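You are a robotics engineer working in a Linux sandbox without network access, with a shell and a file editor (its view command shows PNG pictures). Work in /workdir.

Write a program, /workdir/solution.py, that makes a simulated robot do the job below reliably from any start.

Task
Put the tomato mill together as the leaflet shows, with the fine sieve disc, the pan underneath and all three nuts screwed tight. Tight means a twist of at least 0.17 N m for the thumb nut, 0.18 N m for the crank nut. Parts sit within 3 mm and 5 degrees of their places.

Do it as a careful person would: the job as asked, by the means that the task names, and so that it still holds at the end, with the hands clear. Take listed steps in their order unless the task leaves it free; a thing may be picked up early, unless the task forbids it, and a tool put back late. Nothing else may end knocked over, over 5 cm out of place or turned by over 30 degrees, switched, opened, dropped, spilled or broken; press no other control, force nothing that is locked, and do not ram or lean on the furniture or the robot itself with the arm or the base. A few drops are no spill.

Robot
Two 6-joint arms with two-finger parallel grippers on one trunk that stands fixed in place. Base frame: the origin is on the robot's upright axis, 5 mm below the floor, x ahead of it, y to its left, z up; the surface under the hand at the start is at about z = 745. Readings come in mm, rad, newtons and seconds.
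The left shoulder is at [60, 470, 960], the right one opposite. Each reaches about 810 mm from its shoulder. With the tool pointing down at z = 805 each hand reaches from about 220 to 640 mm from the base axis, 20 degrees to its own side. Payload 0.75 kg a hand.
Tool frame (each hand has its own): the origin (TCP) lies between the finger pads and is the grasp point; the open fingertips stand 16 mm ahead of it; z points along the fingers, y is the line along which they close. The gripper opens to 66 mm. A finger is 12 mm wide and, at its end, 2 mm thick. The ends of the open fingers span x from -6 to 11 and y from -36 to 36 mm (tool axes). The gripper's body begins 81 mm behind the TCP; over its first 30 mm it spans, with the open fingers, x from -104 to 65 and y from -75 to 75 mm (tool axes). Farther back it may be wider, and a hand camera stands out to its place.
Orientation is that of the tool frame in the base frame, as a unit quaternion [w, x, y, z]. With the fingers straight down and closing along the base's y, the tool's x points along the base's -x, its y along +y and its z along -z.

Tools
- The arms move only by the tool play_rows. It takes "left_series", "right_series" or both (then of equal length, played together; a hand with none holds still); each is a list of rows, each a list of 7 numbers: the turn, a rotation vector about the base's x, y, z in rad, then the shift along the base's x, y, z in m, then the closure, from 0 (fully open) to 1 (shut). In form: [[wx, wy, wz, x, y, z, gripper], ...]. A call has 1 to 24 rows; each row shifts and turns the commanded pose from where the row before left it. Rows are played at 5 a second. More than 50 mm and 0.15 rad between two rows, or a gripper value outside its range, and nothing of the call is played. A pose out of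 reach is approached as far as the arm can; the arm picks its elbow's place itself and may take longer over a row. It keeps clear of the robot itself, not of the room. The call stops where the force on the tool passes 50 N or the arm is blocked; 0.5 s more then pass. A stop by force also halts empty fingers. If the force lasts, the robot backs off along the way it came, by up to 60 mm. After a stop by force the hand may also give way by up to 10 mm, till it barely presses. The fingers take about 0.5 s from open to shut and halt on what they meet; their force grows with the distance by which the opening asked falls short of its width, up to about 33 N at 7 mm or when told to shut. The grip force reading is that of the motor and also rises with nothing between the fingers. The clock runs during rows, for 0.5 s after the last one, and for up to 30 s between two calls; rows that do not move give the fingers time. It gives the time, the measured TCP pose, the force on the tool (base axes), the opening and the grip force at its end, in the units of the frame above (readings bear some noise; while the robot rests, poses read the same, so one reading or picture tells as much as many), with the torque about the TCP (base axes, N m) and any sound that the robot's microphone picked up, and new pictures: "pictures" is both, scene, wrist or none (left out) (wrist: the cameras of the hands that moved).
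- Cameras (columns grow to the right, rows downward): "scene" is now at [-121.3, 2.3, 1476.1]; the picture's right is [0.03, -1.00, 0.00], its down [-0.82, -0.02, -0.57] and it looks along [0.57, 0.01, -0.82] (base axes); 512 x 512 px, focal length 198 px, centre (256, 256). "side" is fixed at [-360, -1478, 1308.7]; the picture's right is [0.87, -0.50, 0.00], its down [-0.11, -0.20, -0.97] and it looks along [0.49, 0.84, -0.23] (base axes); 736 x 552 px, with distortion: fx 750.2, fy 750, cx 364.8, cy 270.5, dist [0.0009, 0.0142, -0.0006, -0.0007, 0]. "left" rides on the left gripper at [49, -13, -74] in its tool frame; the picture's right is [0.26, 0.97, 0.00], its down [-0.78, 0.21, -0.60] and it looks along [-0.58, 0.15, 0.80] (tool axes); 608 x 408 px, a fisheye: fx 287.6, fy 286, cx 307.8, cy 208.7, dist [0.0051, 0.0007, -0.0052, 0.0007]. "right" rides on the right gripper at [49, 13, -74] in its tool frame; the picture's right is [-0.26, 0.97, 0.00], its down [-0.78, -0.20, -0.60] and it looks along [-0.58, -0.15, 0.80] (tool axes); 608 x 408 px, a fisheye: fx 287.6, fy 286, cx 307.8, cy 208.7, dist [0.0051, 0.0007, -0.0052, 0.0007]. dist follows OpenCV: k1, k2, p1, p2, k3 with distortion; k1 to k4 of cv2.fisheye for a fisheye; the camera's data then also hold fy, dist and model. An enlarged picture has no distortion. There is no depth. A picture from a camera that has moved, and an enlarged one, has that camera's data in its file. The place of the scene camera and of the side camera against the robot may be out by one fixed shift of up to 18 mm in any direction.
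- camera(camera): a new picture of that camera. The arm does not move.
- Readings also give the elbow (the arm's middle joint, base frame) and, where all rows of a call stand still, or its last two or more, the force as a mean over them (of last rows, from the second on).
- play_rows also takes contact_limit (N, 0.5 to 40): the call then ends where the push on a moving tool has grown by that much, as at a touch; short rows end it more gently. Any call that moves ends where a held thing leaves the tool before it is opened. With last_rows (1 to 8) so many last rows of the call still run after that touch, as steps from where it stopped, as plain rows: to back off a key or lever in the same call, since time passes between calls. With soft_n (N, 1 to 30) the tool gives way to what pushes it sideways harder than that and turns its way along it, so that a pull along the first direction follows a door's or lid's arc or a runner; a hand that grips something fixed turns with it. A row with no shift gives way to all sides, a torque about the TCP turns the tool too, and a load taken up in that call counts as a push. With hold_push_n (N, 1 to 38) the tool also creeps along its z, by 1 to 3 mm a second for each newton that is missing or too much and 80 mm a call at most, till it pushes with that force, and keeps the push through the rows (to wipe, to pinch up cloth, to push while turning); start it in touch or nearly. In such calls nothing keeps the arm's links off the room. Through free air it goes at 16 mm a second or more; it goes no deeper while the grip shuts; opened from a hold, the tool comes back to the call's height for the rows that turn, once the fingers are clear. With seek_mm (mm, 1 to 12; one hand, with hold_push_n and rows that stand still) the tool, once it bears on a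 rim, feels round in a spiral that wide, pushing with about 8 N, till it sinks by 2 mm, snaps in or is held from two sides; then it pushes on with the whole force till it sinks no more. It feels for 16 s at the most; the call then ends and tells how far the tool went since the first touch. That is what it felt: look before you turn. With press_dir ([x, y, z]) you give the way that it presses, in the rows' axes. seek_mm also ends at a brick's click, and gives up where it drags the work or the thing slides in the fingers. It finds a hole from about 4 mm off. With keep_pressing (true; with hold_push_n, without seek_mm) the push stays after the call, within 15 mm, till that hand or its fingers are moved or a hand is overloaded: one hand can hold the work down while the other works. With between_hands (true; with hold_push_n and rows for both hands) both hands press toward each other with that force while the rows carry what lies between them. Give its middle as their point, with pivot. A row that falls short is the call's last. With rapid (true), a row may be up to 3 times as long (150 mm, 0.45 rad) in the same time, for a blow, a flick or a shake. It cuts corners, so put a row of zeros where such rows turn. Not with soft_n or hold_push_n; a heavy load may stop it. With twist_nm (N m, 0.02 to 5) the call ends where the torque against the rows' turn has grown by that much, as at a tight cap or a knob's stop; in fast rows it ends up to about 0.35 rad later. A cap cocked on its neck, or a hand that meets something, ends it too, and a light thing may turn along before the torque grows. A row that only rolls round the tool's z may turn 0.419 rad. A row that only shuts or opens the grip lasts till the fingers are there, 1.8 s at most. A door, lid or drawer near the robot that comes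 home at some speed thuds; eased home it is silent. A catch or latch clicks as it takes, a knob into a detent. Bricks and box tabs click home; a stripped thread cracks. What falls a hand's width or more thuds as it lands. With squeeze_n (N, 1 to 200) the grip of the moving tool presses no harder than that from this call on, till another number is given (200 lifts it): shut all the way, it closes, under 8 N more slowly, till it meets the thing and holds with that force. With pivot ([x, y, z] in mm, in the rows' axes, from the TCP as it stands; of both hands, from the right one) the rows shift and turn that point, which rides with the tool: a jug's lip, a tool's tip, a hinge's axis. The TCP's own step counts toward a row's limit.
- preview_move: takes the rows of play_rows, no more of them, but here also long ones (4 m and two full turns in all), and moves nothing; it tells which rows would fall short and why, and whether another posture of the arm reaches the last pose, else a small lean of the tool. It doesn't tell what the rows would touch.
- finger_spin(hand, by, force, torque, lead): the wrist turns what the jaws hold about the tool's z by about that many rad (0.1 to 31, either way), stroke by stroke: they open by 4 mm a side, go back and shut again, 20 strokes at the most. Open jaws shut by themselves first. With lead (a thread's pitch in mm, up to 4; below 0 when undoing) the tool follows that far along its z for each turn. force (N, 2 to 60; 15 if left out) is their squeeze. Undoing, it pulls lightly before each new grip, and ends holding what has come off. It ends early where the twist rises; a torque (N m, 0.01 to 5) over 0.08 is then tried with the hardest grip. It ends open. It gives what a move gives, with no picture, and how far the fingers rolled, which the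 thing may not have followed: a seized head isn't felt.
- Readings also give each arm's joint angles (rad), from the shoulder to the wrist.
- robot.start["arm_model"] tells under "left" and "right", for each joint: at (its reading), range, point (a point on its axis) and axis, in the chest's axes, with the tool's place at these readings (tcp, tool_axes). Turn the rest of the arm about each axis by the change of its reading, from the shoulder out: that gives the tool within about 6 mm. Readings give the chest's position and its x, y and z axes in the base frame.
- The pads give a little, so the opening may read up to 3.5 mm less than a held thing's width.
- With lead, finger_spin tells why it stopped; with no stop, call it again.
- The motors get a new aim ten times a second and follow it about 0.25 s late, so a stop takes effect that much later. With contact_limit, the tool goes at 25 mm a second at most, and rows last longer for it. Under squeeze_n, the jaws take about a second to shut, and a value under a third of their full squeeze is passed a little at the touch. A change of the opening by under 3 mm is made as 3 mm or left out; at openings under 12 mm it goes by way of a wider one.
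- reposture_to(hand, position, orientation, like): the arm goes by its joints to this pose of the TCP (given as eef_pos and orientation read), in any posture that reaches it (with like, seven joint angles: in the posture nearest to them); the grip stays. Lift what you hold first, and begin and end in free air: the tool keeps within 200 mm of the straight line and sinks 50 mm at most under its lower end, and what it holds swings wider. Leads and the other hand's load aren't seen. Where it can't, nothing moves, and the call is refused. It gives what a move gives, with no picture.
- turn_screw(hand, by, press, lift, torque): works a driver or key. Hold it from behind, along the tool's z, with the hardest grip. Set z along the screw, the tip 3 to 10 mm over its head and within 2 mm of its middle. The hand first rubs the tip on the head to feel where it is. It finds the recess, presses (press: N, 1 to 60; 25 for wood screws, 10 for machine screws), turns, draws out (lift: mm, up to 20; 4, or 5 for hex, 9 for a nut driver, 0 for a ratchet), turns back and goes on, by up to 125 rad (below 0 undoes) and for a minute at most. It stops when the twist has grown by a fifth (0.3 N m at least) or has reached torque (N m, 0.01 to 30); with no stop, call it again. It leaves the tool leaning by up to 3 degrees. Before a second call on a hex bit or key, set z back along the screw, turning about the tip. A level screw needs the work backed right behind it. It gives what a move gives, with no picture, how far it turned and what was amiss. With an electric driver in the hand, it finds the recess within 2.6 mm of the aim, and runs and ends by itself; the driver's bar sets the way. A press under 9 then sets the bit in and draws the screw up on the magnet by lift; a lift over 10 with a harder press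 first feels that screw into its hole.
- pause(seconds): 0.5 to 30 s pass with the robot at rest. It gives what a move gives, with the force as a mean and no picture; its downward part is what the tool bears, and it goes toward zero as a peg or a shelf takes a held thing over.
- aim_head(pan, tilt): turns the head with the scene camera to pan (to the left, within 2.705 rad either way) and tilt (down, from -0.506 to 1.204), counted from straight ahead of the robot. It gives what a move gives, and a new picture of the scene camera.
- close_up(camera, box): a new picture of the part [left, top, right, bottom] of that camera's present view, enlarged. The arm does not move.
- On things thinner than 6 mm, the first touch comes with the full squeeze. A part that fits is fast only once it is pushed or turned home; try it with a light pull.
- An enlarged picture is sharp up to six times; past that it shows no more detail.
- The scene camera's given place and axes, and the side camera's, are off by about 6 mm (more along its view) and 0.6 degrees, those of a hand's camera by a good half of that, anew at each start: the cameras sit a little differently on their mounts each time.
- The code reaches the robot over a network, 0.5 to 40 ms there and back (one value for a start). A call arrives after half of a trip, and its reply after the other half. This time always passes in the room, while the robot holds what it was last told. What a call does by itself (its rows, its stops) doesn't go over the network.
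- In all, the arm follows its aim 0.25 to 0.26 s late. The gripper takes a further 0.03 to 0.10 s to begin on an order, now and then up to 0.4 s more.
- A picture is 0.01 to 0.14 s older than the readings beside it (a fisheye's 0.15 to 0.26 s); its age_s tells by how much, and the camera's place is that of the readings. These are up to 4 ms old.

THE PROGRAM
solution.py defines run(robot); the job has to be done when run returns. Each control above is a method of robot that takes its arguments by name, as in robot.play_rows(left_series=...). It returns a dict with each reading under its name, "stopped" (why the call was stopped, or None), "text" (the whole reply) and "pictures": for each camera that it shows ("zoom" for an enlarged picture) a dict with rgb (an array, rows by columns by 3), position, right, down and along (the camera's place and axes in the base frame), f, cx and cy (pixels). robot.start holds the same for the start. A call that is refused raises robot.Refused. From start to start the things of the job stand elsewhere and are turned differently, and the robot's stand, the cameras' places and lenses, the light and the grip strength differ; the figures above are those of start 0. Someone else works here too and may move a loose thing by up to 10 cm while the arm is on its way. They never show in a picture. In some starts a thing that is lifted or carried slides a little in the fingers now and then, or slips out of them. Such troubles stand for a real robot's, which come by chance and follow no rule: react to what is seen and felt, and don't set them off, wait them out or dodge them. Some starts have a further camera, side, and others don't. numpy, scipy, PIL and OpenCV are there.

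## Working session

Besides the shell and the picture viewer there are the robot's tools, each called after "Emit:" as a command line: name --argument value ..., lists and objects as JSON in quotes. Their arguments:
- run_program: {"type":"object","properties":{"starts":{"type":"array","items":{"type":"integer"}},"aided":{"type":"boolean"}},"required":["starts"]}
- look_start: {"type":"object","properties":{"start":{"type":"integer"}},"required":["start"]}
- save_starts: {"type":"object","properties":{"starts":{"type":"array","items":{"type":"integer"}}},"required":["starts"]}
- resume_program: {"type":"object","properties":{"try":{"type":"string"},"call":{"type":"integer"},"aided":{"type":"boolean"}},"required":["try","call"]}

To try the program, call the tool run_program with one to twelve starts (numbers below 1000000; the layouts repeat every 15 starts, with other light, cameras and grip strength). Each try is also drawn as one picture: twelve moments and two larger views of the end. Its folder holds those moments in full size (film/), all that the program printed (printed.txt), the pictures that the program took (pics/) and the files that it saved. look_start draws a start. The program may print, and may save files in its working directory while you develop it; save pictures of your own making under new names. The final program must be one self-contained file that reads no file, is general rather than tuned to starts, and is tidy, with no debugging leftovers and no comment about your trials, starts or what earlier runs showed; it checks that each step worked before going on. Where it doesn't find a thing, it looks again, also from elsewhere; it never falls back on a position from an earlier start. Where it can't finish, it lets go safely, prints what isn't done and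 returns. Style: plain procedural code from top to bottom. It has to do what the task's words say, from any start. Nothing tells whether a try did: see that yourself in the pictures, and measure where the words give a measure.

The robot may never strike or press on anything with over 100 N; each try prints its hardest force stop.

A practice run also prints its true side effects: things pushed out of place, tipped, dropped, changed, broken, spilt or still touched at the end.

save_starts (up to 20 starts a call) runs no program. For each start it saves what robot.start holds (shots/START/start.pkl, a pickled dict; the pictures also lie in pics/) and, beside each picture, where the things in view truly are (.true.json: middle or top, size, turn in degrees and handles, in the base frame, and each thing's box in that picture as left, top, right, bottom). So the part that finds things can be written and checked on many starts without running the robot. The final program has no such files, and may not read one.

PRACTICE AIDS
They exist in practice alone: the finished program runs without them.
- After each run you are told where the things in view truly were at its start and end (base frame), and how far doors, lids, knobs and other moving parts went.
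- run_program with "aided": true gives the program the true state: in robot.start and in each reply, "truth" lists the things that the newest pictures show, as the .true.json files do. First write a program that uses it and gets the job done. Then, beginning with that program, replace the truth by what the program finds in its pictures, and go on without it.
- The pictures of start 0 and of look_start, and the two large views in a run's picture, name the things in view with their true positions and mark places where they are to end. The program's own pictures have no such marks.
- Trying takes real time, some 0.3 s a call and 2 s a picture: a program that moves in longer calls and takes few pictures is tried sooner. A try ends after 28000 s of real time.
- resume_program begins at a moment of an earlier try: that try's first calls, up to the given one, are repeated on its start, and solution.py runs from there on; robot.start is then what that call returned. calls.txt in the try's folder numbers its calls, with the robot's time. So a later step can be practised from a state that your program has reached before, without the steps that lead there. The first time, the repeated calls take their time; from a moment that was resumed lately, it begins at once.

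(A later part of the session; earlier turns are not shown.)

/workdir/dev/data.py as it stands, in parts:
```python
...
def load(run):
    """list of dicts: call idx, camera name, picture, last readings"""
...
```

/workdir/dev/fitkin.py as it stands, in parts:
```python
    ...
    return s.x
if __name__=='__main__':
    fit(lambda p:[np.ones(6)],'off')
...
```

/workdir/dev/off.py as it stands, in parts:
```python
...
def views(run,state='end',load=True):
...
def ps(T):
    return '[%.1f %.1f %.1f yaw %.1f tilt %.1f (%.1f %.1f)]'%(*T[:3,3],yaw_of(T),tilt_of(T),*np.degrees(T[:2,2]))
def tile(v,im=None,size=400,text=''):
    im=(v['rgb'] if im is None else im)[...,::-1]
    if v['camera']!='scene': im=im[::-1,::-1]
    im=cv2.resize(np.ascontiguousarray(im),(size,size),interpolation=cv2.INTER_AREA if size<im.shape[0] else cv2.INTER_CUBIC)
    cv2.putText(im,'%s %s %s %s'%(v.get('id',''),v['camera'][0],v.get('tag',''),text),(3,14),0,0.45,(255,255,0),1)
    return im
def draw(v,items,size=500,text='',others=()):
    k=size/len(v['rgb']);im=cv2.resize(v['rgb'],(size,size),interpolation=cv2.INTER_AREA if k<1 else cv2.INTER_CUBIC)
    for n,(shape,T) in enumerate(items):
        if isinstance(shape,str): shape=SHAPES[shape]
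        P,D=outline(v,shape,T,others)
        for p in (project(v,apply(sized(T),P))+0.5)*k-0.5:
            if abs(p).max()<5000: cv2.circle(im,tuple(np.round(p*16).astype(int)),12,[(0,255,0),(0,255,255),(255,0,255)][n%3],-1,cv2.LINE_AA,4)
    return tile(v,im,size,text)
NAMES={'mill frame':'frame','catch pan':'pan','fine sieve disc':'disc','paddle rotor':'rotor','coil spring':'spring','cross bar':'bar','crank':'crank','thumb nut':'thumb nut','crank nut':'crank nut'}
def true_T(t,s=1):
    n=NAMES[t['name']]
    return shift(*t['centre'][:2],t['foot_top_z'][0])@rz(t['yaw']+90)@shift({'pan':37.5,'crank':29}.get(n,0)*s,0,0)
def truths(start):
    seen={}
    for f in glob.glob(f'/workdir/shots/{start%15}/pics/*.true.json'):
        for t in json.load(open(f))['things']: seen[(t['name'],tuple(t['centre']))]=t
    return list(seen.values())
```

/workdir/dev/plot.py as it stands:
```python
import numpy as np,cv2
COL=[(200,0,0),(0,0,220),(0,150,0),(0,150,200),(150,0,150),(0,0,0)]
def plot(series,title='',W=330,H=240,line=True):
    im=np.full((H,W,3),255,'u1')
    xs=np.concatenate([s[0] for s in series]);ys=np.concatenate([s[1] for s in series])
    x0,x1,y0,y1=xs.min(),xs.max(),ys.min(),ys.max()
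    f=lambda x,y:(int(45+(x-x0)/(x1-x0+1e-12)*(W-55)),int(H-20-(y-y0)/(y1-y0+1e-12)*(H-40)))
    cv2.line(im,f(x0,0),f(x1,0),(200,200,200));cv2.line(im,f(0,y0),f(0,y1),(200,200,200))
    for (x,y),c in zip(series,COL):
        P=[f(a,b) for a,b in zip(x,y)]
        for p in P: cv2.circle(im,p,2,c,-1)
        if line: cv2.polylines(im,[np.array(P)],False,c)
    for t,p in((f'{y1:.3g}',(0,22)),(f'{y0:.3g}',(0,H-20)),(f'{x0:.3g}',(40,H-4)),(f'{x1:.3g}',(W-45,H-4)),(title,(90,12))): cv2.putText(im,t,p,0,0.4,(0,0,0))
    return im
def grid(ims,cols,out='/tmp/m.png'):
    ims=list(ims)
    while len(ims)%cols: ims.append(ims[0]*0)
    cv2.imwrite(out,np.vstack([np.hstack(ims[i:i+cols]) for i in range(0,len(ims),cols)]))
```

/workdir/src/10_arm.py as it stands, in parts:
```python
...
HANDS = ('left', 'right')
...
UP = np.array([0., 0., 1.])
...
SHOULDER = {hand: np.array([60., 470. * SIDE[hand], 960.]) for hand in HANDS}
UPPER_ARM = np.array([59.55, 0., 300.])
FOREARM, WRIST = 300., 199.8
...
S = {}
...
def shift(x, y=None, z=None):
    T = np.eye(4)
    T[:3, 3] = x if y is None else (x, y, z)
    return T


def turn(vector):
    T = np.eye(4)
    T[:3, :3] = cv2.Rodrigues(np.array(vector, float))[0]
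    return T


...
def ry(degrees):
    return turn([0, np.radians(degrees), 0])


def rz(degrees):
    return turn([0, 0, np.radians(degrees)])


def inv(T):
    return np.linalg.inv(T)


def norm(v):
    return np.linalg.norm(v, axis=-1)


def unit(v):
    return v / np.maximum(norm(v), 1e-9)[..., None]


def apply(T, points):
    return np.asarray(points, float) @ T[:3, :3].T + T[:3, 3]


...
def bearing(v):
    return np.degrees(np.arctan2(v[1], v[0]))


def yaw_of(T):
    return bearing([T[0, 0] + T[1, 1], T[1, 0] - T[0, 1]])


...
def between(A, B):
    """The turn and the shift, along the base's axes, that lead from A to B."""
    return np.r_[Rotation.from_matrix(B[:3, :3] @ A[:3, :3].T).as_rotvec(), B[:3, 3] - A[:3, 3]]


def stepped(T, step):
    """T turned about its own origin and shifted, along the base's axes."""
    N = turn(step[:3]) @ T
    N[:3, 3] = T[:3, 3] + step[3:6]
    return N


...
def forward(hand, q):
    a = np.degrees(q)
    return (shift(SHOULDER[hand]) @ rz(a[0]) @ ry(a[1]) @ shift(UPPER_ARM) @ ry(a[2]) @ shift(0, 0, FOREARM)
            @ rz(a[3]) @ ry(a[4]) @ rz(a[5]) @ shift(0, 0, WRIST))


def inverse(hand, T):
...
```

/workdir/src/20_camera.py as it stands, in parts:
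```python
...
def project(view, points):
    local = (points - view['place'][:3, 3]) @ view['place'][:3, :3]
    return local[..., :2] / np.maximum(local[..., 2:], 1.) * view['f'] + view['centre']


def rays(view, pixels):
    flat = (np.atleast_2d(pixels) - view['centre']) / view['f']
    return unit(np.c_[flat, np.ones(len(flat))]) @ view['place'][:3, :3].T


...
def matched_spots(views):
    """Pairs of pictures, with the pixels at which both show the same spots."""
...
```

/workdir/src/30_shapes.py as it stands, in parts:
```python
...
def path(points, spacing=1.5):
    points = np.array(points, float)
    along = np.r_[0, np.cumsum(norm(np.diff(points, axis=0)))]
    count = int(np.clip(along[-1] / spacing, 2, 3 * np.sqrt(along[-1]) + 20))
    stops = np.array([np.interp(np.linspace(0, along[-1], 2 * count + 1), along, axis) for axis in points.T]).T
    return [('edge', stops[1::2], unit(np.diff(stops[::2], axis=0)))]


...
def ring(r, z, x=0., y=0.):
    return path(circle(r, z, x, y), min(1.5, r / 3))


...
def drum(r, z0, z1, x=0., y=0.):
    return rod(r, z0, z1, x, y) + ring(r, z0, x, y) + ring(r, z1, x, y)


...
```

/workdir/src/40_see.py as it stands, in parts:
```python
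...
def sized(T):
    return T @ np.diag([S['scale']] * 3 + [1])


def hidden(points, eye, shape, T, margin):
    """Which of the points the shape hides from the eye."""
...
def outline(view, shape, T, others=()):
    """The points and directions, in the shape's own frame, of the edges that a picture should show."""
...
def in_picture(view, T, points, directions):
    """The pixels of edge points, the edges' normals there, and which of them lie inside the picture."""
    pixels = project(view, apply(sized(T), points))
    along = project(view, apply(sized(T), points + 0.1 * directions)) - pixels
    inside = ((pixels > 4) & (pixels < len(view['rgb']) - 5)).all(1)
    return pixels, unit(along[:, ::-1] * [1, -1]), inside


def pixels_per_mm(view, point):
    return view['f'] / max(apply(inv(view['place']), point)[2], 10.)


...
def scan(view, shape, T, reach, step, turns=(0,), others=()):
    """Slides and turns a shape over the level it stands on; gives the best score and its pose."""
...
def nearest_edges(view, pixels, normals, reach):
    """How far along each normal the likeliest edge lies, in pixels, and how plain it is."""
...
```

View /tmp/m.png

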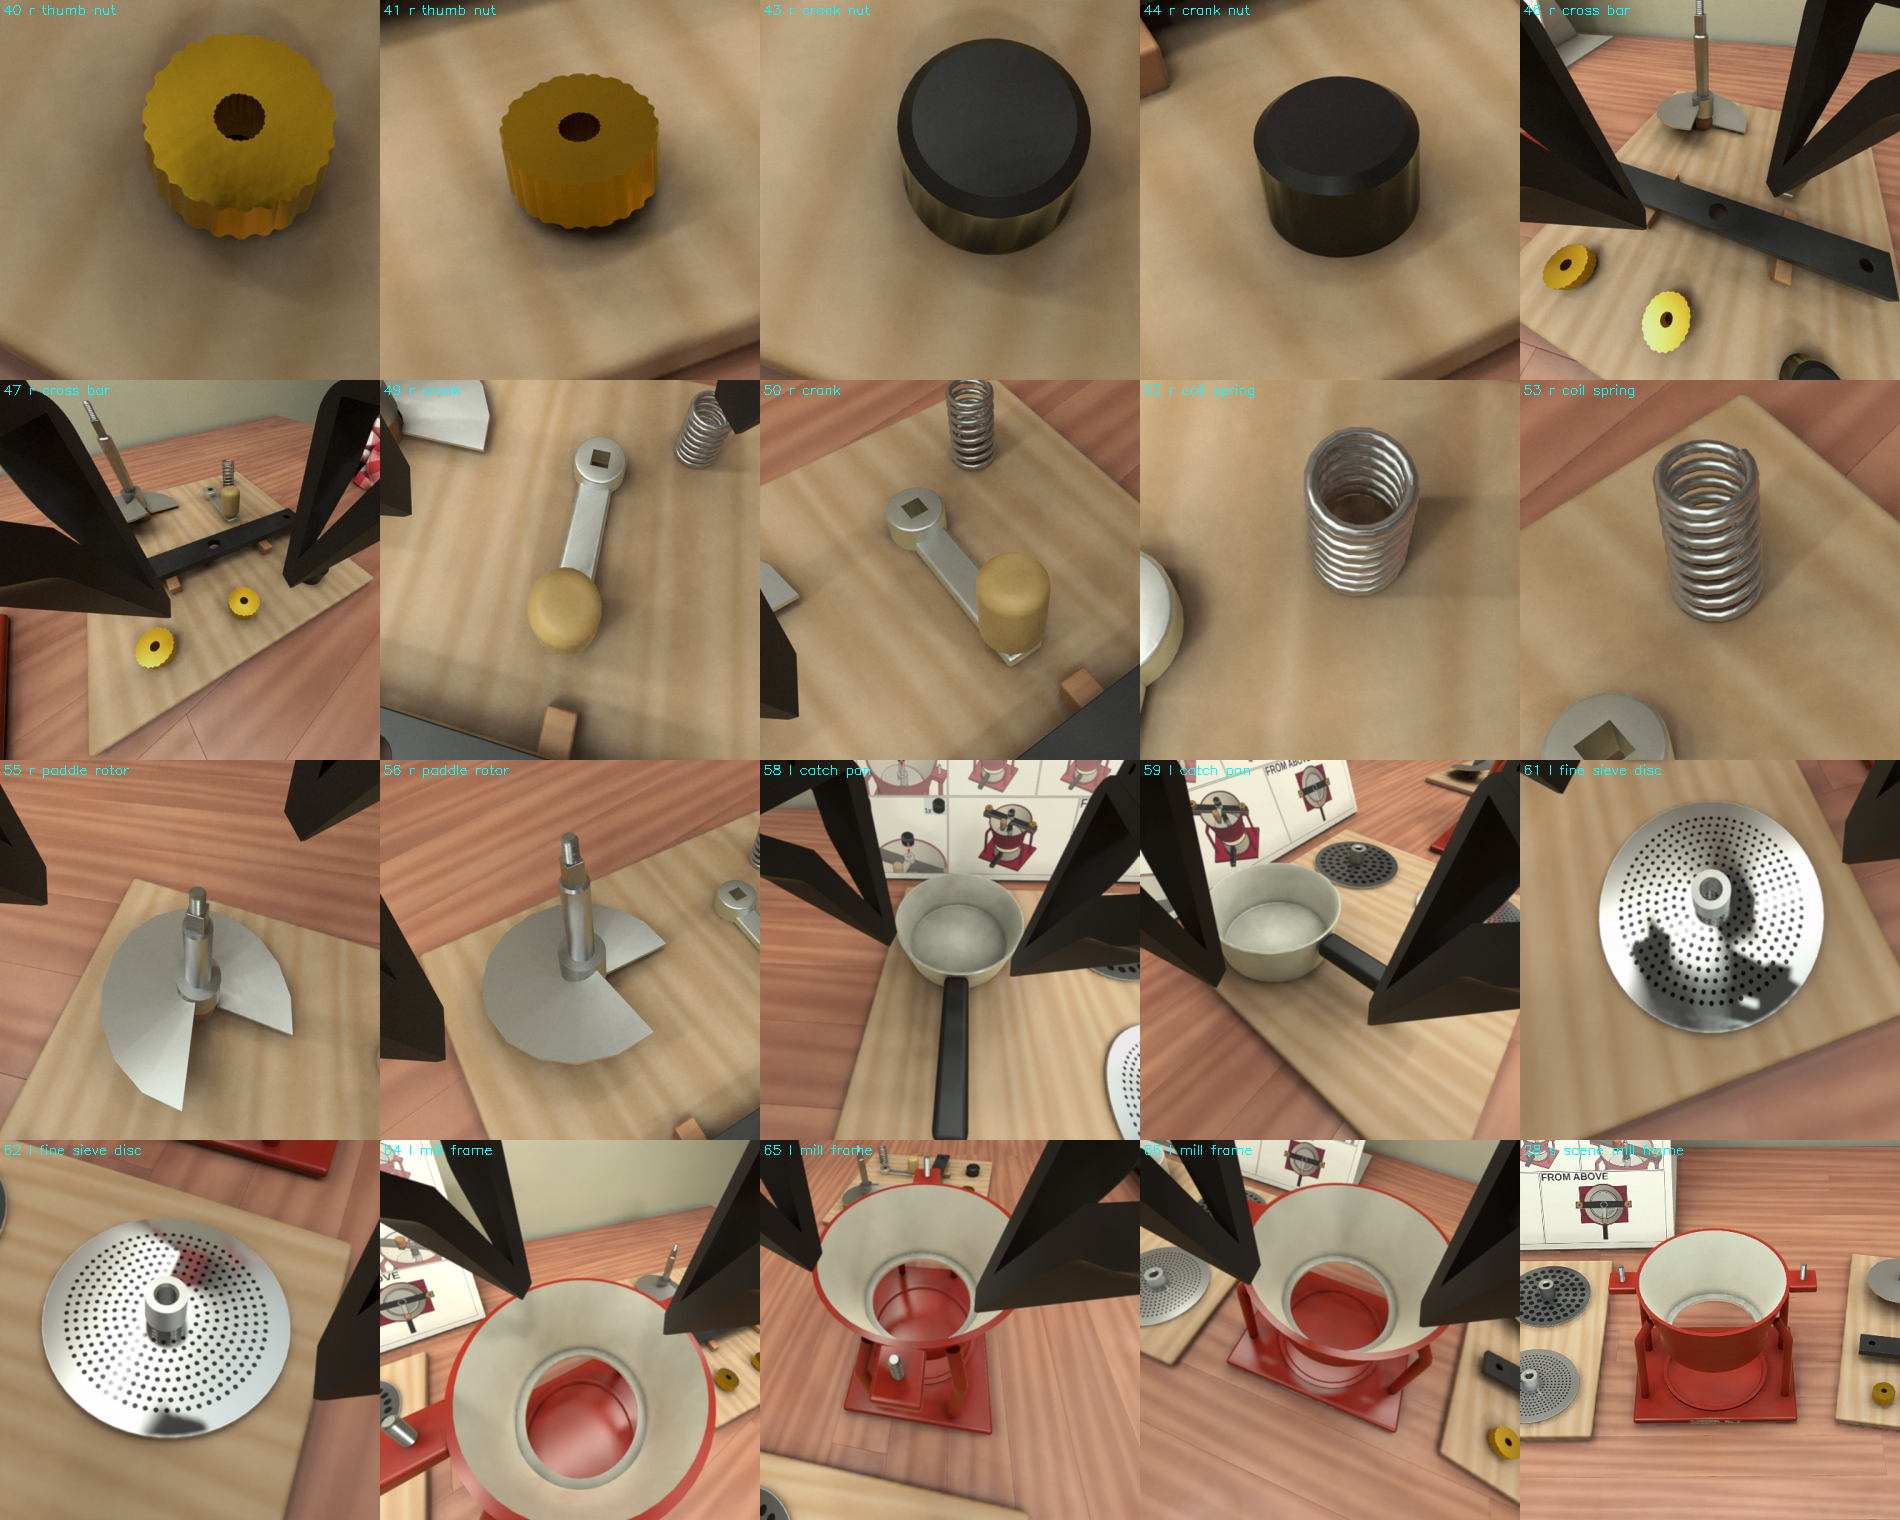

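```bash
cd /workdir && cat > dev/dims.py <<'E'
# parametric fit of shape dimensions: exec after dev/off.py
def all_outline(view, shape, T):
    eye=view['place'][:3,3];P=[];D=[]
    for kind,at,more in shape:
        if kind=='edge': P.append(at);D.append(more)
        elif kind=='side':
            radius,slope=more
            toward=apply(inv(sized(T)),eye)-at[0]
            c=np.clip((radius[0]+slope*toward[2])/max(norm(toward[:2]),1e-6),-1.5,1.5)
            for way in(-1,1):
                if abs(c)>=1: P.append(at*np.nan);D.append(at*0+UP);continue
                o=rz(bearing(toward)+way*np.degrees(np.arccos(c)))[:3,0]
                P.append(at+radius[:,None]*o);D.append(np.tile(unit(UP+slope*o),(len(at),1)))
    return np.vstack(P),np.vstack(D)
def visible(view,shape,T,P):
    eye=view['place'][:3,3];bad=np.isnan(P).any(1);W=apply(sized(T),np.nan_to_num(P))
    b=hidden(W,eye,shape,sized(T),-0.15)|bad
    for place,opening in view['hands']:
        b|=hidden(W,eye,PALM,place,0)
        for way in(-1,1): b|=hidden(W,eye,FINGER,place@np.diag([1,way,1,1])@shift(0,opening/2,0),0.7)
    return ~b
def dimfit(VS,make,p,T,reach=1.0,sp=1.0,camsig=(0.002,0.3),spread=(0.3,0.3,5,20,20,20),iters=10,fixed=()):
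    names=list(p);p0=np.array([p[k] for k in names],float);x=p0.copy();n=len(x)
    sp=np.array([1e-4 if k in fixed else (sp*8 if k.startswith('a') else sp) for k in names])
    base=[v['place'].copy() for v in VS];cam=np.zeros((len(VS),6));T0=T.copy()
    VS=[dict(v) for v in VS]
    spread=np.r_[np.radians(spread[:3]),spread[3:]]
    for it,width in enumerate(np.r_[np.geomspace(reach,0.2,iters),0.2,0.2]):
        shape=make(**dict(zip(names,x)))
        shapes=[make(**dict(zip(names,x+1e-4*e))) for e in np.eye(n)]
        N=n+6+6*len(VS)
        pri=np.r_[sp,spread,np.tile([camsig[0]]*3+[camsig[1]]*3,len(VS))]
        rows=[np.diag(1/pri)];ms=[-np.r_[x-p0,between(np.eye(4),inv(T0)@T),cam.ravel()]/pri];hits=[]
        for i,v in enumerate(VS):
            v['place']=base[i]@stepped(np.eye(4),cam[i])
            P,D=all_outline(v,shape,T);vis=visible(v,shape,T,P)
            px,nr,ins=in_picture(v,T,np.nan_to_num(P),D);use=vis&ins
            px,nr=px[use],nr[use];zoom=pixels_per_mm(v,apply(sized(T),P[use].mean(0)));win=max(width*zoom,1.5)
            miss,plain=nearest_edges(v,px,nr,win)
            J=np.zeros((use.sum(),N))
            d=lambda vv,TT,PP:((project(vv,apply(sized(TT),PP[use]))-px)*nr).sum(1)
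            for k in range(n):
                Q=all_outline(v,shapes[k],T)[0]
                if len(Q)==len(P): J[:,k]=np.nan_to_num(d(v,T,Q))/1e-4
            for k,e in enumerate(np.eye(6)):
                J[:,n+k]=d(v,T@stepped(np.eye(4),1e-4*e),P)/1e-4
                J[:,n+6+6*i+k]=d(dict(v,place=v['place']@stepped(np.eye(4),1e-4*e)),T,P)/1e-4
            w=np.sqrt(plain/(1+(miss/(0.7*win))**2))/max(0.4*zoom,1.5)
            rows.append(J*w[:,None]);ms.append(miss*w);hits.append((np.sqrt(plain)*(abs(miss)<max(.35*zoom,1.2))).mean())
        A=np.vstack(rows);s=np.linalg.lstsq(A,np.concatenate(ms),rcond=None)[0]
        x+=s[:n];T=T@stepped(np.eye(4),s[n:n+6]);cam+=s[n+6:].reshape(-1,6)
    for i,v in enumerate(VS): v['place']=base[i]@stepped(np.eye(4),cam[i])
    sd=np.sqrt(np.diag(np.linalg.inv(A.T@A)))
    print(' '.join('%s=%.2f(%.1f)'%(k,a,b) for k,a,b in zip(names,x,sd)),ps(T),np.array(hits))
    print('  cam effect',[np.round(apply(b@inv(v['place']),T[:3,3])-T[:3,3],1) for b,v in zip(base,VS)])
    return dict(zip(names,x)),T,VS,make(**dict(zip(names,x)))
def rough(VS,shape,T,reach=10,turns=(0,)):
    R=[scan(v,shape,T,reach,1.0,turns) for v in VS]
    R=[scan(v,shape,r[1],1.5,0.3) for v,r in zip(VS,R)]
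    print('  scans',[(round(float(s),2),np.round(t[:2,3]-T[:2,3],1),round(yaw_of(t),1)) for s,t in R])
    A=np.zeros((3,3));b=np.zeros(3)
    for v,(s,t) in zip(VS,R):
        e=v['place'][:3,3];m=outline(v,shape,t)[0].mean(0)[2]*UP;d=unit(t[:3,3]+m-e);M=np.eye(3)-np.outer(d,d);A+=M;b+=M@(e-m)
    N=R[int(np.argmax([r[0] for r in R]))][1].copy();N[:3,3]=np.linalg.solve(A+1e-3*np.eye(3),b+1e-3*T[:3,3]);print('  rough',ps(N),'truth',ps(T))
    return N
def tr(start,name,near=None):
    L=[t for t in truths(start) if NAMES.get(t['name'])==name]
    if near is not None: L.sort(key=lambda t:norm(np.array(t['centre'][:2])-near[:2]))
    return true_T(L[0],S['scale'])
E
cat > /tmp/a.py <<'E'
exec(open('dev/off.py').read());exec(open('dev/dims.py').read())
ims=[]
for run,st in(('9_0',0),('9_5',5)):
    V=views(run);S['scale']=[t for t in truths(st) if t['name']=='mill frame'][0]['size'][0]/201
    print(run,S['scale'],S['table'],[(v['id'],v['tag']) for v in V[40::3]])
    VS=[v for v in V if v['tag']=='thumb nut']
    T=rough(VS,SHAPES['thumb nut'],tr(st,'thumb nut',VS[0]['hands'][1][0][:3,3]))
    p,T,W,sh=dimfit(VS,lambda r,z0,h,rh:drum(r,z0,h)+ring(rh,h),dict(r=11.7,z0=2,h=13.2,rh=3.1),T,fixed=['h'])
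    ims+=[draw(v,[(sh,T)],320) for v in W]
    VS=[v for v in V if v['tag']=='crank nut']
    T=rough(VS,SHAPES['crank nut'],tr(st,'crank nut'))
    p,T,W,sh=dimfit(VS,lambda r,z1,h,rt:drum(r,0,z1)+ring(rt,h),dict(r=12.3,z1=14,h=16,rt=10.3),T)
    ims+=[draw(v,[(sh,T)],320) for v in W]
grid(ims,6)
E
python3 /tmp/a.py
```

```text
9_0 1.0 745.5149027535841 [(40, 'thumb nut'), (43, 'crank nut'), (46, 'cross bar'), (49, 'crank'), (52, 'coil spring'), (55, 'paddle rotor'), (58, 'catch pan'), (61, 'fine sieve disc'), (64, 'mill frame'), (67, 'fingers'), (70, 'fingers')]
  scans [(0.67, array([ 6.3, -4.3]), np.float64(-9.0)), (0.75, array([ 6., -4.]), np.float64(-9.0)), (0.76, array([ 6.3, -3.7]), np.float64(-9.0))]
  rough [455.2 -226.1 755.1 yaw -9.0 tilt 0.0 (0.0 0.0)] truth [449.0 -222.0 755.0 yaw -9.0 tilt 0.0 (0.0 0.0)]
r=11.80(0.1) z0=3.65(0.2) h=13.20(0.0) rh=3.10(0.1) [455.1 -226.1 755.3 yaw -8.9 tilt 0.0 (0.0 -0.0)] [0.9  0.98 0.98]
  cam effect [array([ 0. , -0.1,  0. ]), array([-0.1,  0. , -0.2]), array([0.1, 0.1, 0.1])]
  scans [(0.86, array([ 5.7, -4.4]), np.float64(-9.0)), (0.85, array([ 5.3, -4.3]), np.float64(-9.0)), (0.91, array([ 5.7, -4. ]), np.float64(-9.0))]
  rough [443.5 -296.3 755.1 yaw -9.0 tilt 0.0 (0.0 0.0)] truth [438.0 -292.0 755.0 yaw -9.0 tilt 0.0 (0.0 0.0)]
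r=12.36(0.1) z1=14.26(0.2) h=16.18(0.2) rt=10.49(0.1) [443.6 -296.4 755.1 yaw -9.0 tilt 0.1 (-0.1 -0.0)] [0.97 0.96 0.99]
  cam effect [array([ 0. , -0.1, -0. ]), array([-0.2, -0. , -0.1]), array([0.2, 0.1, 0.2])]
9_5 1.044776119402985 730.7040943756017 [(40, 'thumb nut'), (43, 'crank nut'), (46, 'cross bar'), (49, 'crank'), (52, 'coil spring'), (55, 'paddle rotor'), (58, 'catch pan'), (61, 'fine sieve disc'), (64, 'mill frame'), (67, 'fingers'), (70, 'fingers')]
  scans [(0.72, array([10.3,  7.7]), np.float64(-11.0)), (0.74, array([10. ,  8.3]), np.float64(-11.0)), (0.76, array([10.6,  5.7]), np.float64(-11.0))]
  rough [401.4 -287.3 744.9 yaw -11.0 tilt 0.0 (0.0 0.0)] truth [390.0 -295.0 747.0 yaw -11.0 tilt 0.0 (0.0 0.0)]
r=11.81(0.1) z0=3.69(0.2) h=13.20(0.0) rh=3.11(0.1) [401.3 -287.2 744.9 yaw -11.1 tilt 0.1 (0.1 -0.0)] [0.9  0.91 0.96]
  cam effect [array([-0.1,  0.2, -0. ]), array([ 0.2, -0. ,  0.1]), array([-0.1, -0.1, -0.1])]
  scans [(0.54, array([11.5,  7. ]), np.float64(-11.0)), (0.52, array([11.5,  8.3]), np.float64(-11.0)), (0.62, array([11.5,  5. ]), np.float64(-11.0))]
  rough [388.9 -360.9 744.5 yaw -11.0 tilt 0.0 (0.0 0.0)] truth [376.0 -368.0 747.0 yaw -11.0 tilt 0.0 (0.0 0.0)]
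r=12.32(0.1) z1=14.32(0.2) h=16.26(0.2) rt=10.43(0.1) [389.4 -360.9 744.6 yaw -11.0 tilt 0.2 (0.2 -0.1)] [0.98 0.95 0.99]
  cam effect [array([-0.2,  0.1, -0.1]), array([0.3, 0.1, 0.2]), array([-0.2, -0.1, -0.1])]
```

View /tmp/m.png

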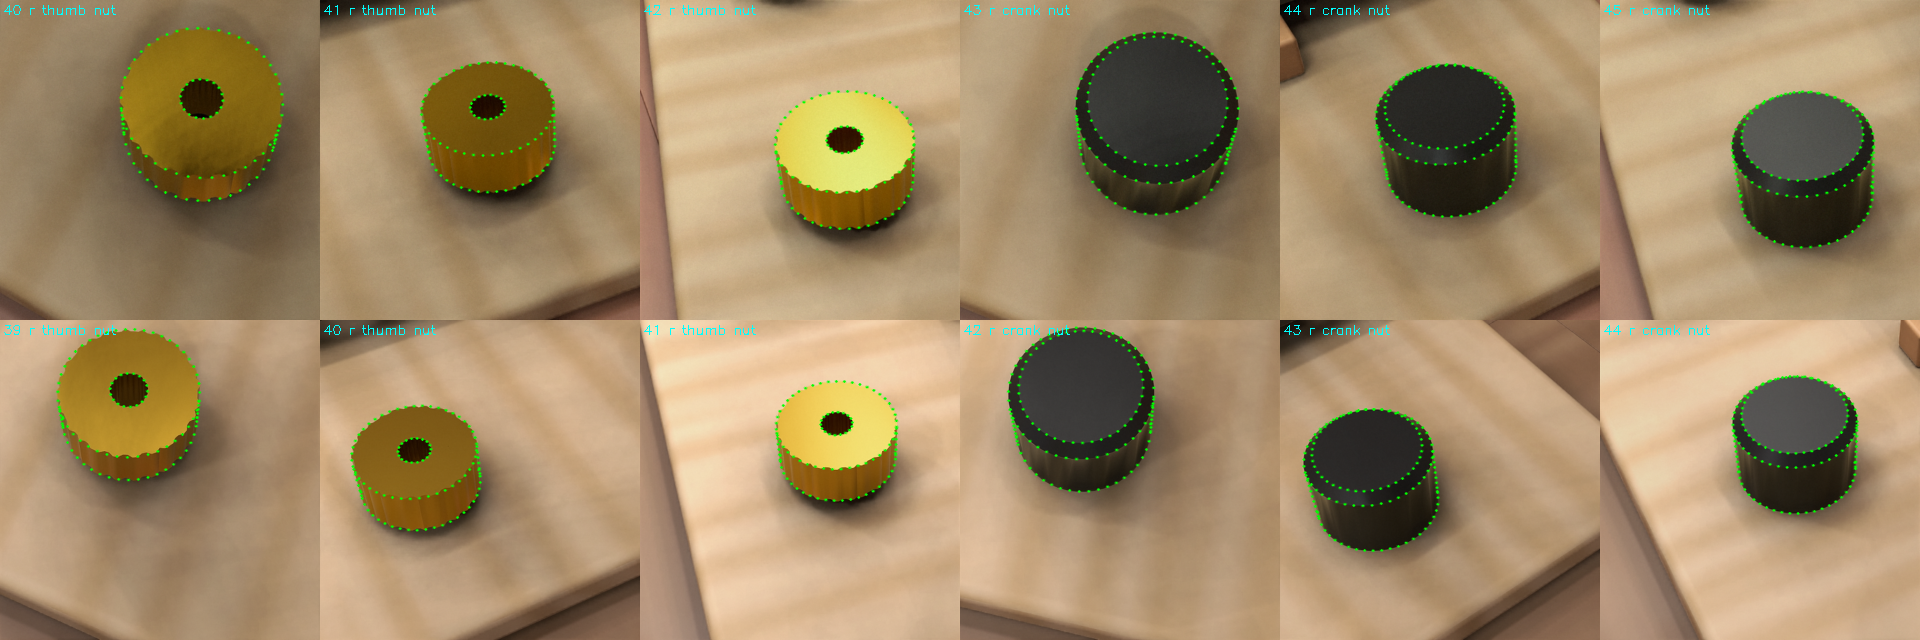

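```bash
cd /workdir && cat > /tmp/a.py <<'E'
exec(open('dev/off.py').read());exec(open('dev/dims.py').read())
ims=[]
for run,st in(('9_0',0),('9_5',5)):
    V=views(run);S['scale']=[t for t in truths(st) if t['name']=='mill frame'][0]['size'][0]/201
    print(run,S['scale'],S['table'],{h:np.degrees(o) for h,o in S['offsets'].items()},S['askew'])
    for tag,n in NAMES.items():
        print(tag)
        VS=[v for v in V if v['tag']==tag]
        if not VS: continue
        T0=tr(st,n,VS[0]['hands'][1][0][:3,3])
        T=rough(VS,SHAPES[n],T0,22)
        v=[v for v in V if v['tag']=='scene '+tag][0]
        s,t=scan(v,SHAPES[n],T0,22,1);print('  scene',round(s,2),t[:2,3]-T0[:2,3])
E
python3 /tmp/a.py | sed 's/np.float64//g; s/array//g'; python3 -c "
import pickle
for s in (0,5):
    L=pickle.load(open('/workdir/runs/009_start%d/log.pkl'%s,'rb'));print({k:v for k,v in L[0][2].items() if 'chest' in k}); print(L[0][2]['arm_model']['right'])"
```

```text
9_0 1.0 745.5149027535841 {'left': ([ 0.43,  0.06, -0.55, -2.24, -1.97,  1.79]), 'right': ([-0.17, -0.31,  0.11, -0.73, -1.14,  0.4 ])} {'left': ([-0.  ,  0.  ,  0.01, -2.07,  0.55, -3.26]), 'right': ([ 0.  ,  0.  ,  0.  , -0.  , -3.92, 10.19]), 'scene': ([-0.  , -0.  ,  0.  ,  3.04, -2.81,  5.09])}
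mill frame
  scans [(0.58, ([ 8.7, -3. ]), (1.0)), (0.47, ([ 7.3, -3.7]), (1.0)), (0.51, ([ 6.4, -4.1]), (1.0))]
  rough [506.7 17.3 744.4 yaw 1.0 tilt 0.0 (0.0 0.0)] truth [499.0 21.0 745.0 yaw 1.0 tilt 0.0 (0.0 0.0)]
  scene 0.55 [ 8. -4.]
catch pan
  scans [(0.6, ([11.1, -2.7]), (1.0)), (0.63, ([10.7, -6. ]), (1.0)), (0.57, ([10.1, -1.3]), (1.0))]
  rough [599.1 364.5 759.5 yaw 1.0 tilt 0.0 (0.0 0.0)] truth [591.5 367.7 756.0 yaw 1.0 tilt 0.0 (0.0 0.0)]
  scene 0.68 [11. -3.]
fine sieve disc
  scans [(0.69, ([ 8. , -3.3]), (1.0)), (0.67, ([ 8.6, -3.3]), (1.0)), (0.66, ([ 8.7, -2.4]), (1.0))]
  rough [483.1 213.1 757.0 yaw 1.0 tilt 0.0 (0.0 0.0)] truth [475.0 216.0 756.0 yaw 1.0 tilt 0.0 (0.0 0.0)]
  scene 0.82 [ 9. -3.]
paddle rotor
  scans [(0.58, ([ 6. , -4.7]), (-9.0)), (0.54, ([ 6. , -4.7]), (-9.0)), (0.61, ([ 6.3, -4.7]), (-9.0))]
  rough [622.1 -204.7 758.9 yaw -9.0 tilt 0.0 (0.0 0.0)] truth [616.0 -200.0 759.0 yaw -9.0 tilt 0.0 (0.0 0.0)]
  scene 0.56 [ 6. -4.]
coil spring
  scans [(0.69, ([ 5.4, -5. ]), (-9.0)), (0.72, ([ 5.7, -5.3]), (-9.0)), (0.8, ([ 5.7, -4.6]), (-9.0))]
  rough [624.3 -340.0 755.6 yaw -9.0 tilt 0.0 (0.0 0.0)] truth [619.0 -335.0 755.0 yaw -9.0 tilt 0.0 (0.0 0.0)]
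  scene 0.72 [ 8. -6.]
cross bar
  scans [(0.85, ([ 5.3, -5.4]), (-9.0)), (0.8, ([ 5.7, -6. ]), (-9.0)), (0.84, ([ 5.3, -4.7]), (-9.0))]
  rough [514.9 -241.5 764.9 yaw -9.0 tilt 0.0 (0.0 0.0)] truth [510.0 -236.0 764.0 yaw -9.0 tilt 0.0 (0.0 0.0)]
  scene 0.84 [ 6. -5.]
crank
  scans [(0.59, ([ 5.7, -5. ]), (-9.0)), (0.61, ([ 6.3, -6.3]), (-9.0)), (0.6, ([ 5.7, -3.3]), (-9.0))]
  rough [610.8 -299.4 758.1 yaw -9.0 tilt 0.0 (0.0 0.0)] truth [606.6 -294.5 755.0 yaw -9.0 tilt 0.0 (0.0 0.0)]
  scene 0.59 [ 7. -5.]
thumb nut
  scans [(0.67, ([ 6.3, -4.3]), (-9.0)), (0.75, ([ 6., -4.]), (-9.0)), (0.76, ([ 6.3, -3.7]), (-9.0))]
  rough [455.2 -226.1 755.1 yaw -9.0 tilt 0.0 (0.0 0.0)] truth [449.0 -222.0 755.0 yaw -9.0 tilt 0.0 (0.0 0.0)]
  scene 0.88 [ 7. -4.]
crank nut
  scans [(0.86, ([ 5.7, -4.4]), (-9.0)), (0.85, ([ 5.3, -4.3]), (-9.0)), (0.91, ([ 5.7, -4. ]), (-9.0))]
  rough [443.5 -296.3 755.1 yaw -9.0 tilt 0.0 (0.0 0.0)] truth [438.0 -292.0 755.0 yaw -9.0 tilt 0.0 (0.0 0.0)]
  scene 0.87 [ 6. -4.]
9_5 1.044776119402985 730.7040943756017 {'left': ([-0.22,  0.26,  0.3 ,  3.99,  0.75, -1.05]), 'right': ([ 2.26,  0.9 , -0.18, -2.84, -5.14,  1.85])} {'left': ([ 0.  , -0.  , -0.  ,  0.82,  1.85, -7.72]), 'right': ([-0.  , -0.  , -0.  ,  0.89,  1.34, -9.44]), 'scene': ([-0.01, -0.01, -0.02,  3.49, -5.4 , 17.94])}
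mill frame
  scans [(0.54, ([ 4.7, 14.6]), (-8.0)), (0.5, ([ 5.9, 12. ]), (-8.0)), (0.47, ([ 5. , 10.4]), (-8.0))]
  rough [529.2 -56.3 734.9 yaw -8.0 tilt 0.0 (0.0 0.0)] truth [523.0 -68.0 737.0 yaw -8.0 tilt 0.0 (0.0 0.0)]
  scene 0.57 [ 5. 11.]
catch pan
  scans [(0.67, ([-1.7, 13.1]), (-9.0)), (0.61, ([-1., 12.]), (-9.0)), (0.65, ([-2.3, 10. ]), (-9.0))]
  rough [643.2 286.7 745.5 yaw -9.0 tilt 0.0 (0.0 0.0)] truth [643.7 274.9 747.0 yaw -9.0 tilt 0.0 (0.0 0.0)]
  scene 0.65 [-5. 10.]
fine sieve disc
  scans [(0.53, ([ 1.3, 10.4]), (-9.0)), (0.6, ([ 1.3, 12. ]), (-9.0)), (0.59, ([0., 9.]), (-9.0))]
  rough [498.0 153.1 743.1 yaw -9.0 tilt 0.0 (0.0 0.0)] truth [496.0 143.0 747.0 yaw -9.0 tilt 0.0 (0.0 0.0)]
  scene 0.85 [-1.  9.]
paddle rotor
  scans [(0.47, ([10.3, 12. ]), (-11.0)), (0.5, ([ 9.3, 13.7]), (-11.0)), (0.53, ([10. ,  7.7]), (-11.0))]
  rough [576.6 -266.0 745.3 yaw -11.0 tilt 0.0 (0.0 0.0)] truth [564.0 -278.0 752.0 yaw -11.0 tilt 0.0 (0.0 0.0)]
  scene 0.54 [ 7. 13.]
coil spring
  scans [(0.67, ([14.5, 12.3]), (-11.0)), (0.58, ([12.3, 14.4]), (-11.0)), (0.74, ([12.3,  9. ]), (-11.0))]
  rough [578.6 -406.8 741.6 yaw -11.0 tilt 0.0 (0.0 0.0)] truth [563.0 -419.0 747.0 yaw -11.0 tilt 0.0 (0.0 0.0)]
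  scene 0.78 [11. 13.]
cross bar
  scans [(0.7, ([11.4, 10.3]), (-11.0)), (0.74, ([11., 11.]), (-11.0)), (0.6, ([11.,  8.]), (-11.0))]
  rough [464.4 -301.7 754.8 yaw -11.0 tilt 0.0 (0.0 0.0)] truth [452.0 -312.0 757.0 yaw -11.0 tilt 0.0 (0.0 0.0)]
  scene 0.69 [ 9. 11.]
crank
  scans [(0.53, ([12.3, 11.6]), (-11.0)), (0.44, ([12. , 11.9]), (-11.0)), (0.54, ([13.3,  8.7]), (-11.0))]
  rough [565.4 -364.9 743.3 yaw -11.0 tilt 0.0 (0.0 0.0)] truth [550.7 -375.8 747.0 yaw -11.0 tilt 0.0 (0.0 0.0)]
  scene 0.65 [11. 11.]
thumb nut
  scans [(0.72, ([10.3,  7.7]), (-11.0)), (0.74, ([10. ,  8.3]), (-11.0)), (0.77, ([10.4,  5.7]), (-11.0))]
  rough [401.3 -287.3 745.0 yaw -11.0 tilt 0.0 (0.0 0.0)] truth [390.0 -295.0 747.0 yaw -11.0 tilt 0.0 (0.0 0.0)]
  scene 0.89 [9. 8.]
crank nut
  scans [(0.91, ([12.3,  7. ]), (-11.0)), (0.88, ([12.3,  8. ]), (-11.0)), (0.94, ([12. ,  5.3]), (-11.0))]
  rough [389.3 -360.9 745.0 yaw -11.0 tilt 0.0 (0.0 0.0)] truth [376.0 -368.0 747.0 yaw -11.0 tilt 0.0 (0.0 0.0)]
  scene 0.88 [11.  8.]
{'chest position': [0.2, -0.1, 960.0], 'chest axes': [[1.0, -0.0001, 0.0], [0.0001, 1.0, 0.0], [0.0, 0.0, 1.0]]}
{'at': [0.87895, 0.13369, 0.0, 1.32226, 0.00017, 1.70274, 0.87406], 'range': [[-3.05433, 3.05433], [-1.81514, 1.22173], [0.0, 0.0], [0.03491, 3.10669], [-3.05433, 3.05433], [-1.8326, 2.19911], [-3.05433, 3.05433]], 'point': [[60.0, -470.0, -48.0], [60.0, -470.0, 0.0], [60.0, -470.0, 0.0], [123.2, -393.8, 289.4], [249.9, -240.8, 312.3], [313.3, -164.3, 323.8], [312.2, -165.6, 219.0]], 'axis': [[0.0, 0.0, 1.0], [-0.77, 0.638, 0.0], [0.0, 0.0, 0.0], [-0.77, 0.638, 0.0], [0.6338, 0.765, 0.1146], [-0.77, 0.638, 0.0003], [-0.0111, -0.013, -0.9999]], 'slides': [False, False, False, False, False, False, False], 'tcp': [311.2, -166.9, 124.0], 'tool_axes': [[-0.9999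, -0.004, 0.0104], [-0.0041, 0.9999, -0.013], [-0.0103, -0.013, -0.9999]]}
{'chest position': [-0.0, 0.1, 959.9], 'chest axes': [[1.0, -0.0002, 0.0], [0.0002, 1.0, 0.0], [0.0, 0.0, 1.0]]}
{'at': [0.33406, -0.19914, 0.0, 1.89473, 0.00175, 1.46398, 0.33161], 'range': [[-3.05433, 3.05433], [-1.81514, 1.22173], [0.0, 0.0], [0.03491, 3.10669], [-3.05433, 3.05433], [-1.8326, 2.19911], [-3.05433, 3.05433]], 'point': [[60.0, -470.0, -48.0], [60.0, -470.0, 0.0], [60.0, -470.0, 0.0], [59.1, -470.3, 305.9], [246.6, -405.2, 280.9], [340.3, -372.7, 268.5], [338.4, -373.2, 163.8]], 'axis': [[0.0, 0.0, 1.0], [-0.3279, 0.9447, 0.0], [0.0, 0.0, 0.0], [-0.3279, 0.9447, 0.0], [0.9374, 0.3254, -0.1245], [-0.3277, 0.9448, 0.0017], [-0.0177, -0.0043, -0.9998]], 'slides': [False, False, False, False, False, False, False], 'tcp': [336.8, -373.6, 68.8], 'tool_axes': [[-0.9999, -0.0014, 0.0169], [-0.0015, 1.0, -0.0042], [-0.0169, -0.0043, -0.9998]]}
```

```bash
cd /workdir && cat > dev/caltest.py <<'E'
exec(open('dev/off.py').read())
import os,time
def pairs_of(run,n=28):
    V=views(run)[:n];f='/tmp/pairs_%s_%d.pkl'%(run,n)
    if not os.path.exists(f):
        P=matched_spots(V);pickle.dump([(a['id'],b['id'],x,y) for a,b,x,y in P],open(f,'wb'))
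    return V,[(V[a],V[b],x,y) for a,b,x,y in pickle.load(open(f,'rb'))]
G={'off':[0.02,0.02,0.02,0.05,0.05,0.05],'seat':[0.006]*3+[3,3,6],'base':[10,10,10],'tilt':[0.01,0.01],'len':[2,2,2],'sag':[0.01,0.01,0.01],'gain':[0.01]*6,'f':[0.01]}
def cam(v,P):
    c=v['camera'];p=P[c]
    if c=='scene': return v['given']@stepped(np.eye(4),p['seat'])
    if 'q' not in v: v['q']=inverse(c,v['given']@inv(S['mount'][c]))
    q0=v['q'];q=q0+p['off']
    if 'gain' in p: q=q+p['gain']*(q0-[0,0.3,1.7,0,1,0])
    if 'sag' in p:
        z=forward(c,q0)[:3,2]@rz(np.degrees(q0[0]))[:3,0]
        q[1]+=p['sag'][0]*(1.3*np.cos(q0[1])+6.6*np.sin(q0[1])+3.9*np.sin(q0[1]+q0[2])+z)/8;q[2]+=p['sag'][1]*(3.9*np.sin(q0[1]+q0[2])+z)/4;q[4]+=p['sag'][2]*z
    L=p.get('len',np.zeros(3));a=np.degrees(q)
    T=shift(SHOULDER[c]+p.get('base',0))@turn(np.r_[p.get('tilt',[0,0]),0])@rz(a[0])@ry(a[1])@shift(UPPER_ARM*(1+L[0]/306))@ry(a[2])@shift(0,0,FOREARM+L[1])@rz(a[3])@ry(a[4])@rz(a[5])@shift(0,0,WRIST)
    return T@S['mount'][c]@stepped(np.eye(4),p['seat'])
def solve(V,pairs,groups):
    lay=[(h,g) for h in HANDS for g in groups]+[('scene','seat')]
    spread=np.concatenate([np.array(G[g])*(3 if h=='scene' else 1) for h,g in lay])
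    for v in V: v.setdefault('f0',v['f'])
    def unpack(x):
        P={h:{} for h in HANDS+('scene',)};i=0;y=x*spread
        for h,g in lay: P[h][g]=y[i:i+len(G[g])];i+=len(G[g])
        return P
    def misses(x):
        P=unpack(x)
        for v in V: v['place']=cam(v,P);v['f']=v['f0']*(1+P[v['camera']].get('f',[0])[0])
        out=[np.repeat(x/3,16)]
        for a,b,at_a,at_b in pairs:
            base=unit(a['place'][:3,3]-b['place'][:3,3]);ra,rb=rays(a,at_a),rays(b,at_b);ca,cb=np.cross(base,ra),np.cross(base,rb)
            out.append((ca*rb).sum(1)/np.hypot(norm(ca),norm(cb))/0.001)
        return np.concatenate(out)
    x=least_squares(misses,np.zeros(len(spread)),loss='soft_l1',f_scale=3,max_nfev=8).x
    r=least_squares(misses,x,loss='cauchy',max_nfev=12);m=misses(r.x)[16*len(x):]
    kind=np.concatenate([[''.join(sorted(a['camera'][0]+b['camera'][0]))]*len(p) for a,b,p,_ in pairs])
    print(groups,'cost %.0f'%r.cost,{k:(int((kind==k).sum()),round(float(np.median(abs(m[kind==k]))),2)) for k in sorted(set(kind.tolist()))})
    P=unpack(r.x)
    for h in HANDS: print('    ',h,{g:(np.round(np.degrees(a),2) if g in('off','tilt','sag') else np.round(a,3)).tolist() for g,a in P[h].items()})
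    return P
if __name__=='__main__':
  for run in sys.argv[1:]:
    V,pairs=pairs_of(run);print(run)
    for groups in (['off','seat'],['off','seat','base'],['off','seat','base','sag'],['off','seat','base','tilt','len','sag','gain','f']):
        solve(V,pairs,groups)
E
(python3 dev/caltest.py 9_0 > /tmp/o0 2>&1 &  python3 dev/caltest.py 9_5 > /tmp/o5 2>&1; wait; cat /tmp/o0 /tmp/o5)
```

```text
9_0
['off', 'seat'] cost 3552 {'ll': (3695, 0.41), 'lr': (1718, 0.43), 'ls': (2176, 0.34), 'rr': (1105, 0.83), 'rs': (1288, 0.43)}
     left {'off': [0.43, 0.06, -0.55, -2.24, -1.97, 1.8], 'seat': [-0.002, 0.005, 0.005, -2.088, 0.547, -3.265]}
     right {'off': [-0.17, -0.32, 0.11, -0.73, -1.14, 0.4], 'seat': [0.0, 0.003, 0.002, 0.0, -3.921, 10.197]}
['off', 'seat', 'base'] cost 3546 {'ll': (3695, 0.41), 'lr': (1718, 0.43), 'ls': (2176, 0.34), 'rr': (1105, 0.82), 'rs': (1288, 0.42)}
     left {'off': [0.41, 0.11, -0.56, -2.25, -1.98, 1.81], 'seat': [-0.001, 0.005, 0.005, -2.042, 0.68, -3.329], 'base': [-0.827, 0.583, 0.162]}
     right {'off': [-0.25, -0.31, 0.09, -0.73, -1.11, 0.39], 'seat': [0.001, 0.003, 0.002, -0.112, -3.75, 10.113], 'base': [-1.768, 1.692, -0.407]}
['off', 'seat', 'base', 'sag'] cost 3527 {'ll': (3695, 0.4), 'lr': (1718, 0.4), 'ls': (2176, 0.33), 'rr': (1105, 0.79), 'rs': (1288, 0.41)}
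     left {'off': [0.42, 0.17, -0.52, -2.24, -1.98, 1.8], 'seat': [-0.001, 0.005, 0.005, -2.062, 0.921, -3.741], 'base': [-0.876, 0.681, 0.176], 'sag': [-0.02, -0.08, -0.02]}
     right {'off': [-0.28, -0.1, -0.23, -0.71, -1.05, 0.35], 'seat': [-0.0, 0.003, 0.003, -0.322, -3.501, 9.353], 'base': [-1.843, 1.774, -0.652], 'sag': [-0.1, 0.2, -0.18]}
['off', 'seat', 'base', 'tilt', 'len', 'sag', 'gain', 'f'] cost 3490 {'ll': (3695, 0.39), 'lr': (1718, 0.38), 'ls': (2176, 0.32), 'rr': (1105, 0.79), 'rs': (1288, 0.4)}
     left {'off': [0.35, 0.18, -0.38, -2.25, -2.05, 1.81], 'seat': [-0.0, 0.005, 0.005, -2.003, 1.26, -3.192], 'base': [-1.609, -0.914, -0.116], 'tilt': [-0.15, -0.11], 'len': [-0.455, 0.635, 0.0], 'sag': [-0.29, 0.18, -0.21], 'gain': [-0.001, 0.001, -0.005, 0.0, -0.004, -0.001], 'f': [-0.0]}
     right {'off': [-0.28, -0.76, 0.36, -0.73, -1.01, 0.41], 'seat': [0.001, 0.002, 0.002, 0.188, -3.401, 9.831], 'base': [-1.604, 2.731, -0.051], 'tilt': [0.04, -0.01], 'len': [0.182, -0.541, 0.0], 'sag': [0.39, -0.09, -0.39], 'gain': [0.001, -0.011, -0.006, -0.0, -0.007, 0.0], 'f': [0.0]}
9_5
['off', 'seat'] cost 3452 {'ll': (3043, 0.45), 'lr': (1357, 0.56), 'ls': (1800, 0.4), 'rr': (899, 0.98), 'rs': (1120, 0.6)}
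     left {'off': [-0.22, 0.26, 0.3, 3.99, 0.75, -1.06], 'seat': [0.002, -0.002, -0.002, 0.827, 1.848, -7.716]}
     right {'off': [2.26, 0.91, -0.19, -2.84, -5.14, 1.86], 'seat': [-0.001, -0.002, -0.001, 0.86, 1.354, -9.468]}
['off', 'seat', 'base'] cost 3409 {'ll': (3043, 0.43), 'lr': (1357, 0.5), 'ls': (1800, 0.41), 'rr': (899, 1.01), 'rs': (1120, 0.6)}
     left {'off': [-0.9, 0.2, 0.29, 3.99, 0.8, -1.04], 'seat': [0.002, -0.003, -0.003, 1.001, 2.0, -7.864], 'base': [2.83, -0.572, -2.049]}
     right {'off': [1.46, 1.13, -0.06, -2.81, -5.28, 1.88], 'seat': [-0.002, -0.002, -0.001, 0.798, 0.526, -8.764], 'base': [-9.26, 1.532, 3.466]}
['off', 'seat', 'base', 'sag'] cost 3365 {'ll': (3043, 0.39), 'lr': (1357, 0.47), 'ls': (1800, 0.38), 'rr': (899, 1.03), 'rs': (1120, 0.62)}
     left {'off': [-0.88, 0.17, 0.39, 4.01, 0.8, -1.05], 'seat': [0.002, -0.003, -0.002, 0.997, 1.952, -8.09], 'base': [3.251, -0.278, -4.016], 'sag': [-0.01, -0.13, 0.01]}
     right {'off': [1.54, 1.02, 0.13, -2.85, -5.45, 1.98], 'seat': [0.0, -0.003, -0.002, 1.57, -0.533, -5.6], 'base': [-9.143, 0.32, 6.052], 'sag': [0.0, -0.05, 0.39]}
['off', 'seat', 'base', 'tilt', 'len', 'sag', 'gain', 'f'] cost 3170 {'ll': (3043, 0.36), 'lr': (1357, 0.37), 'ls': (1800, 0.33), 'rr': (899, 0.74), 'rs': (1120, 0.52)}
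     left {'off': [-0.83, 0.06, 0.24, 4.01, 0.78, -1.01], 'seat': [0.001, -0.003, -0.003, 1.188, 1.276, -7.899], 'base': [3.564, -1.037, 2.087], 'tilt': [0.41, -0.14], 'len': [0.062, 0.93, -0.0], 'sag': [0.21, -0.12, 0.18], 'gain': [-0.001, -0.001, 0.002, -0.003, 0.003, 0.0], 'f': [0.001]}
     right {'off': [1.13, -0.25, 0.29, -2.84, -5.17, 1.73], 'seat': [-0.003, -0.0, 0.001, -0.098, -0.766, -6.877], 'base': [-7.907, 4.989, 0.134], 'tilt': [-0.52, -0.11], 'len': [-0.742, 0.752, -0.0], 'sag': [-0.19, 0.41, -0.13], 'gain': [0.002, 0.006, -0.001, 0.0, -0.003, -0.001], 'f': [-0.0]}
```

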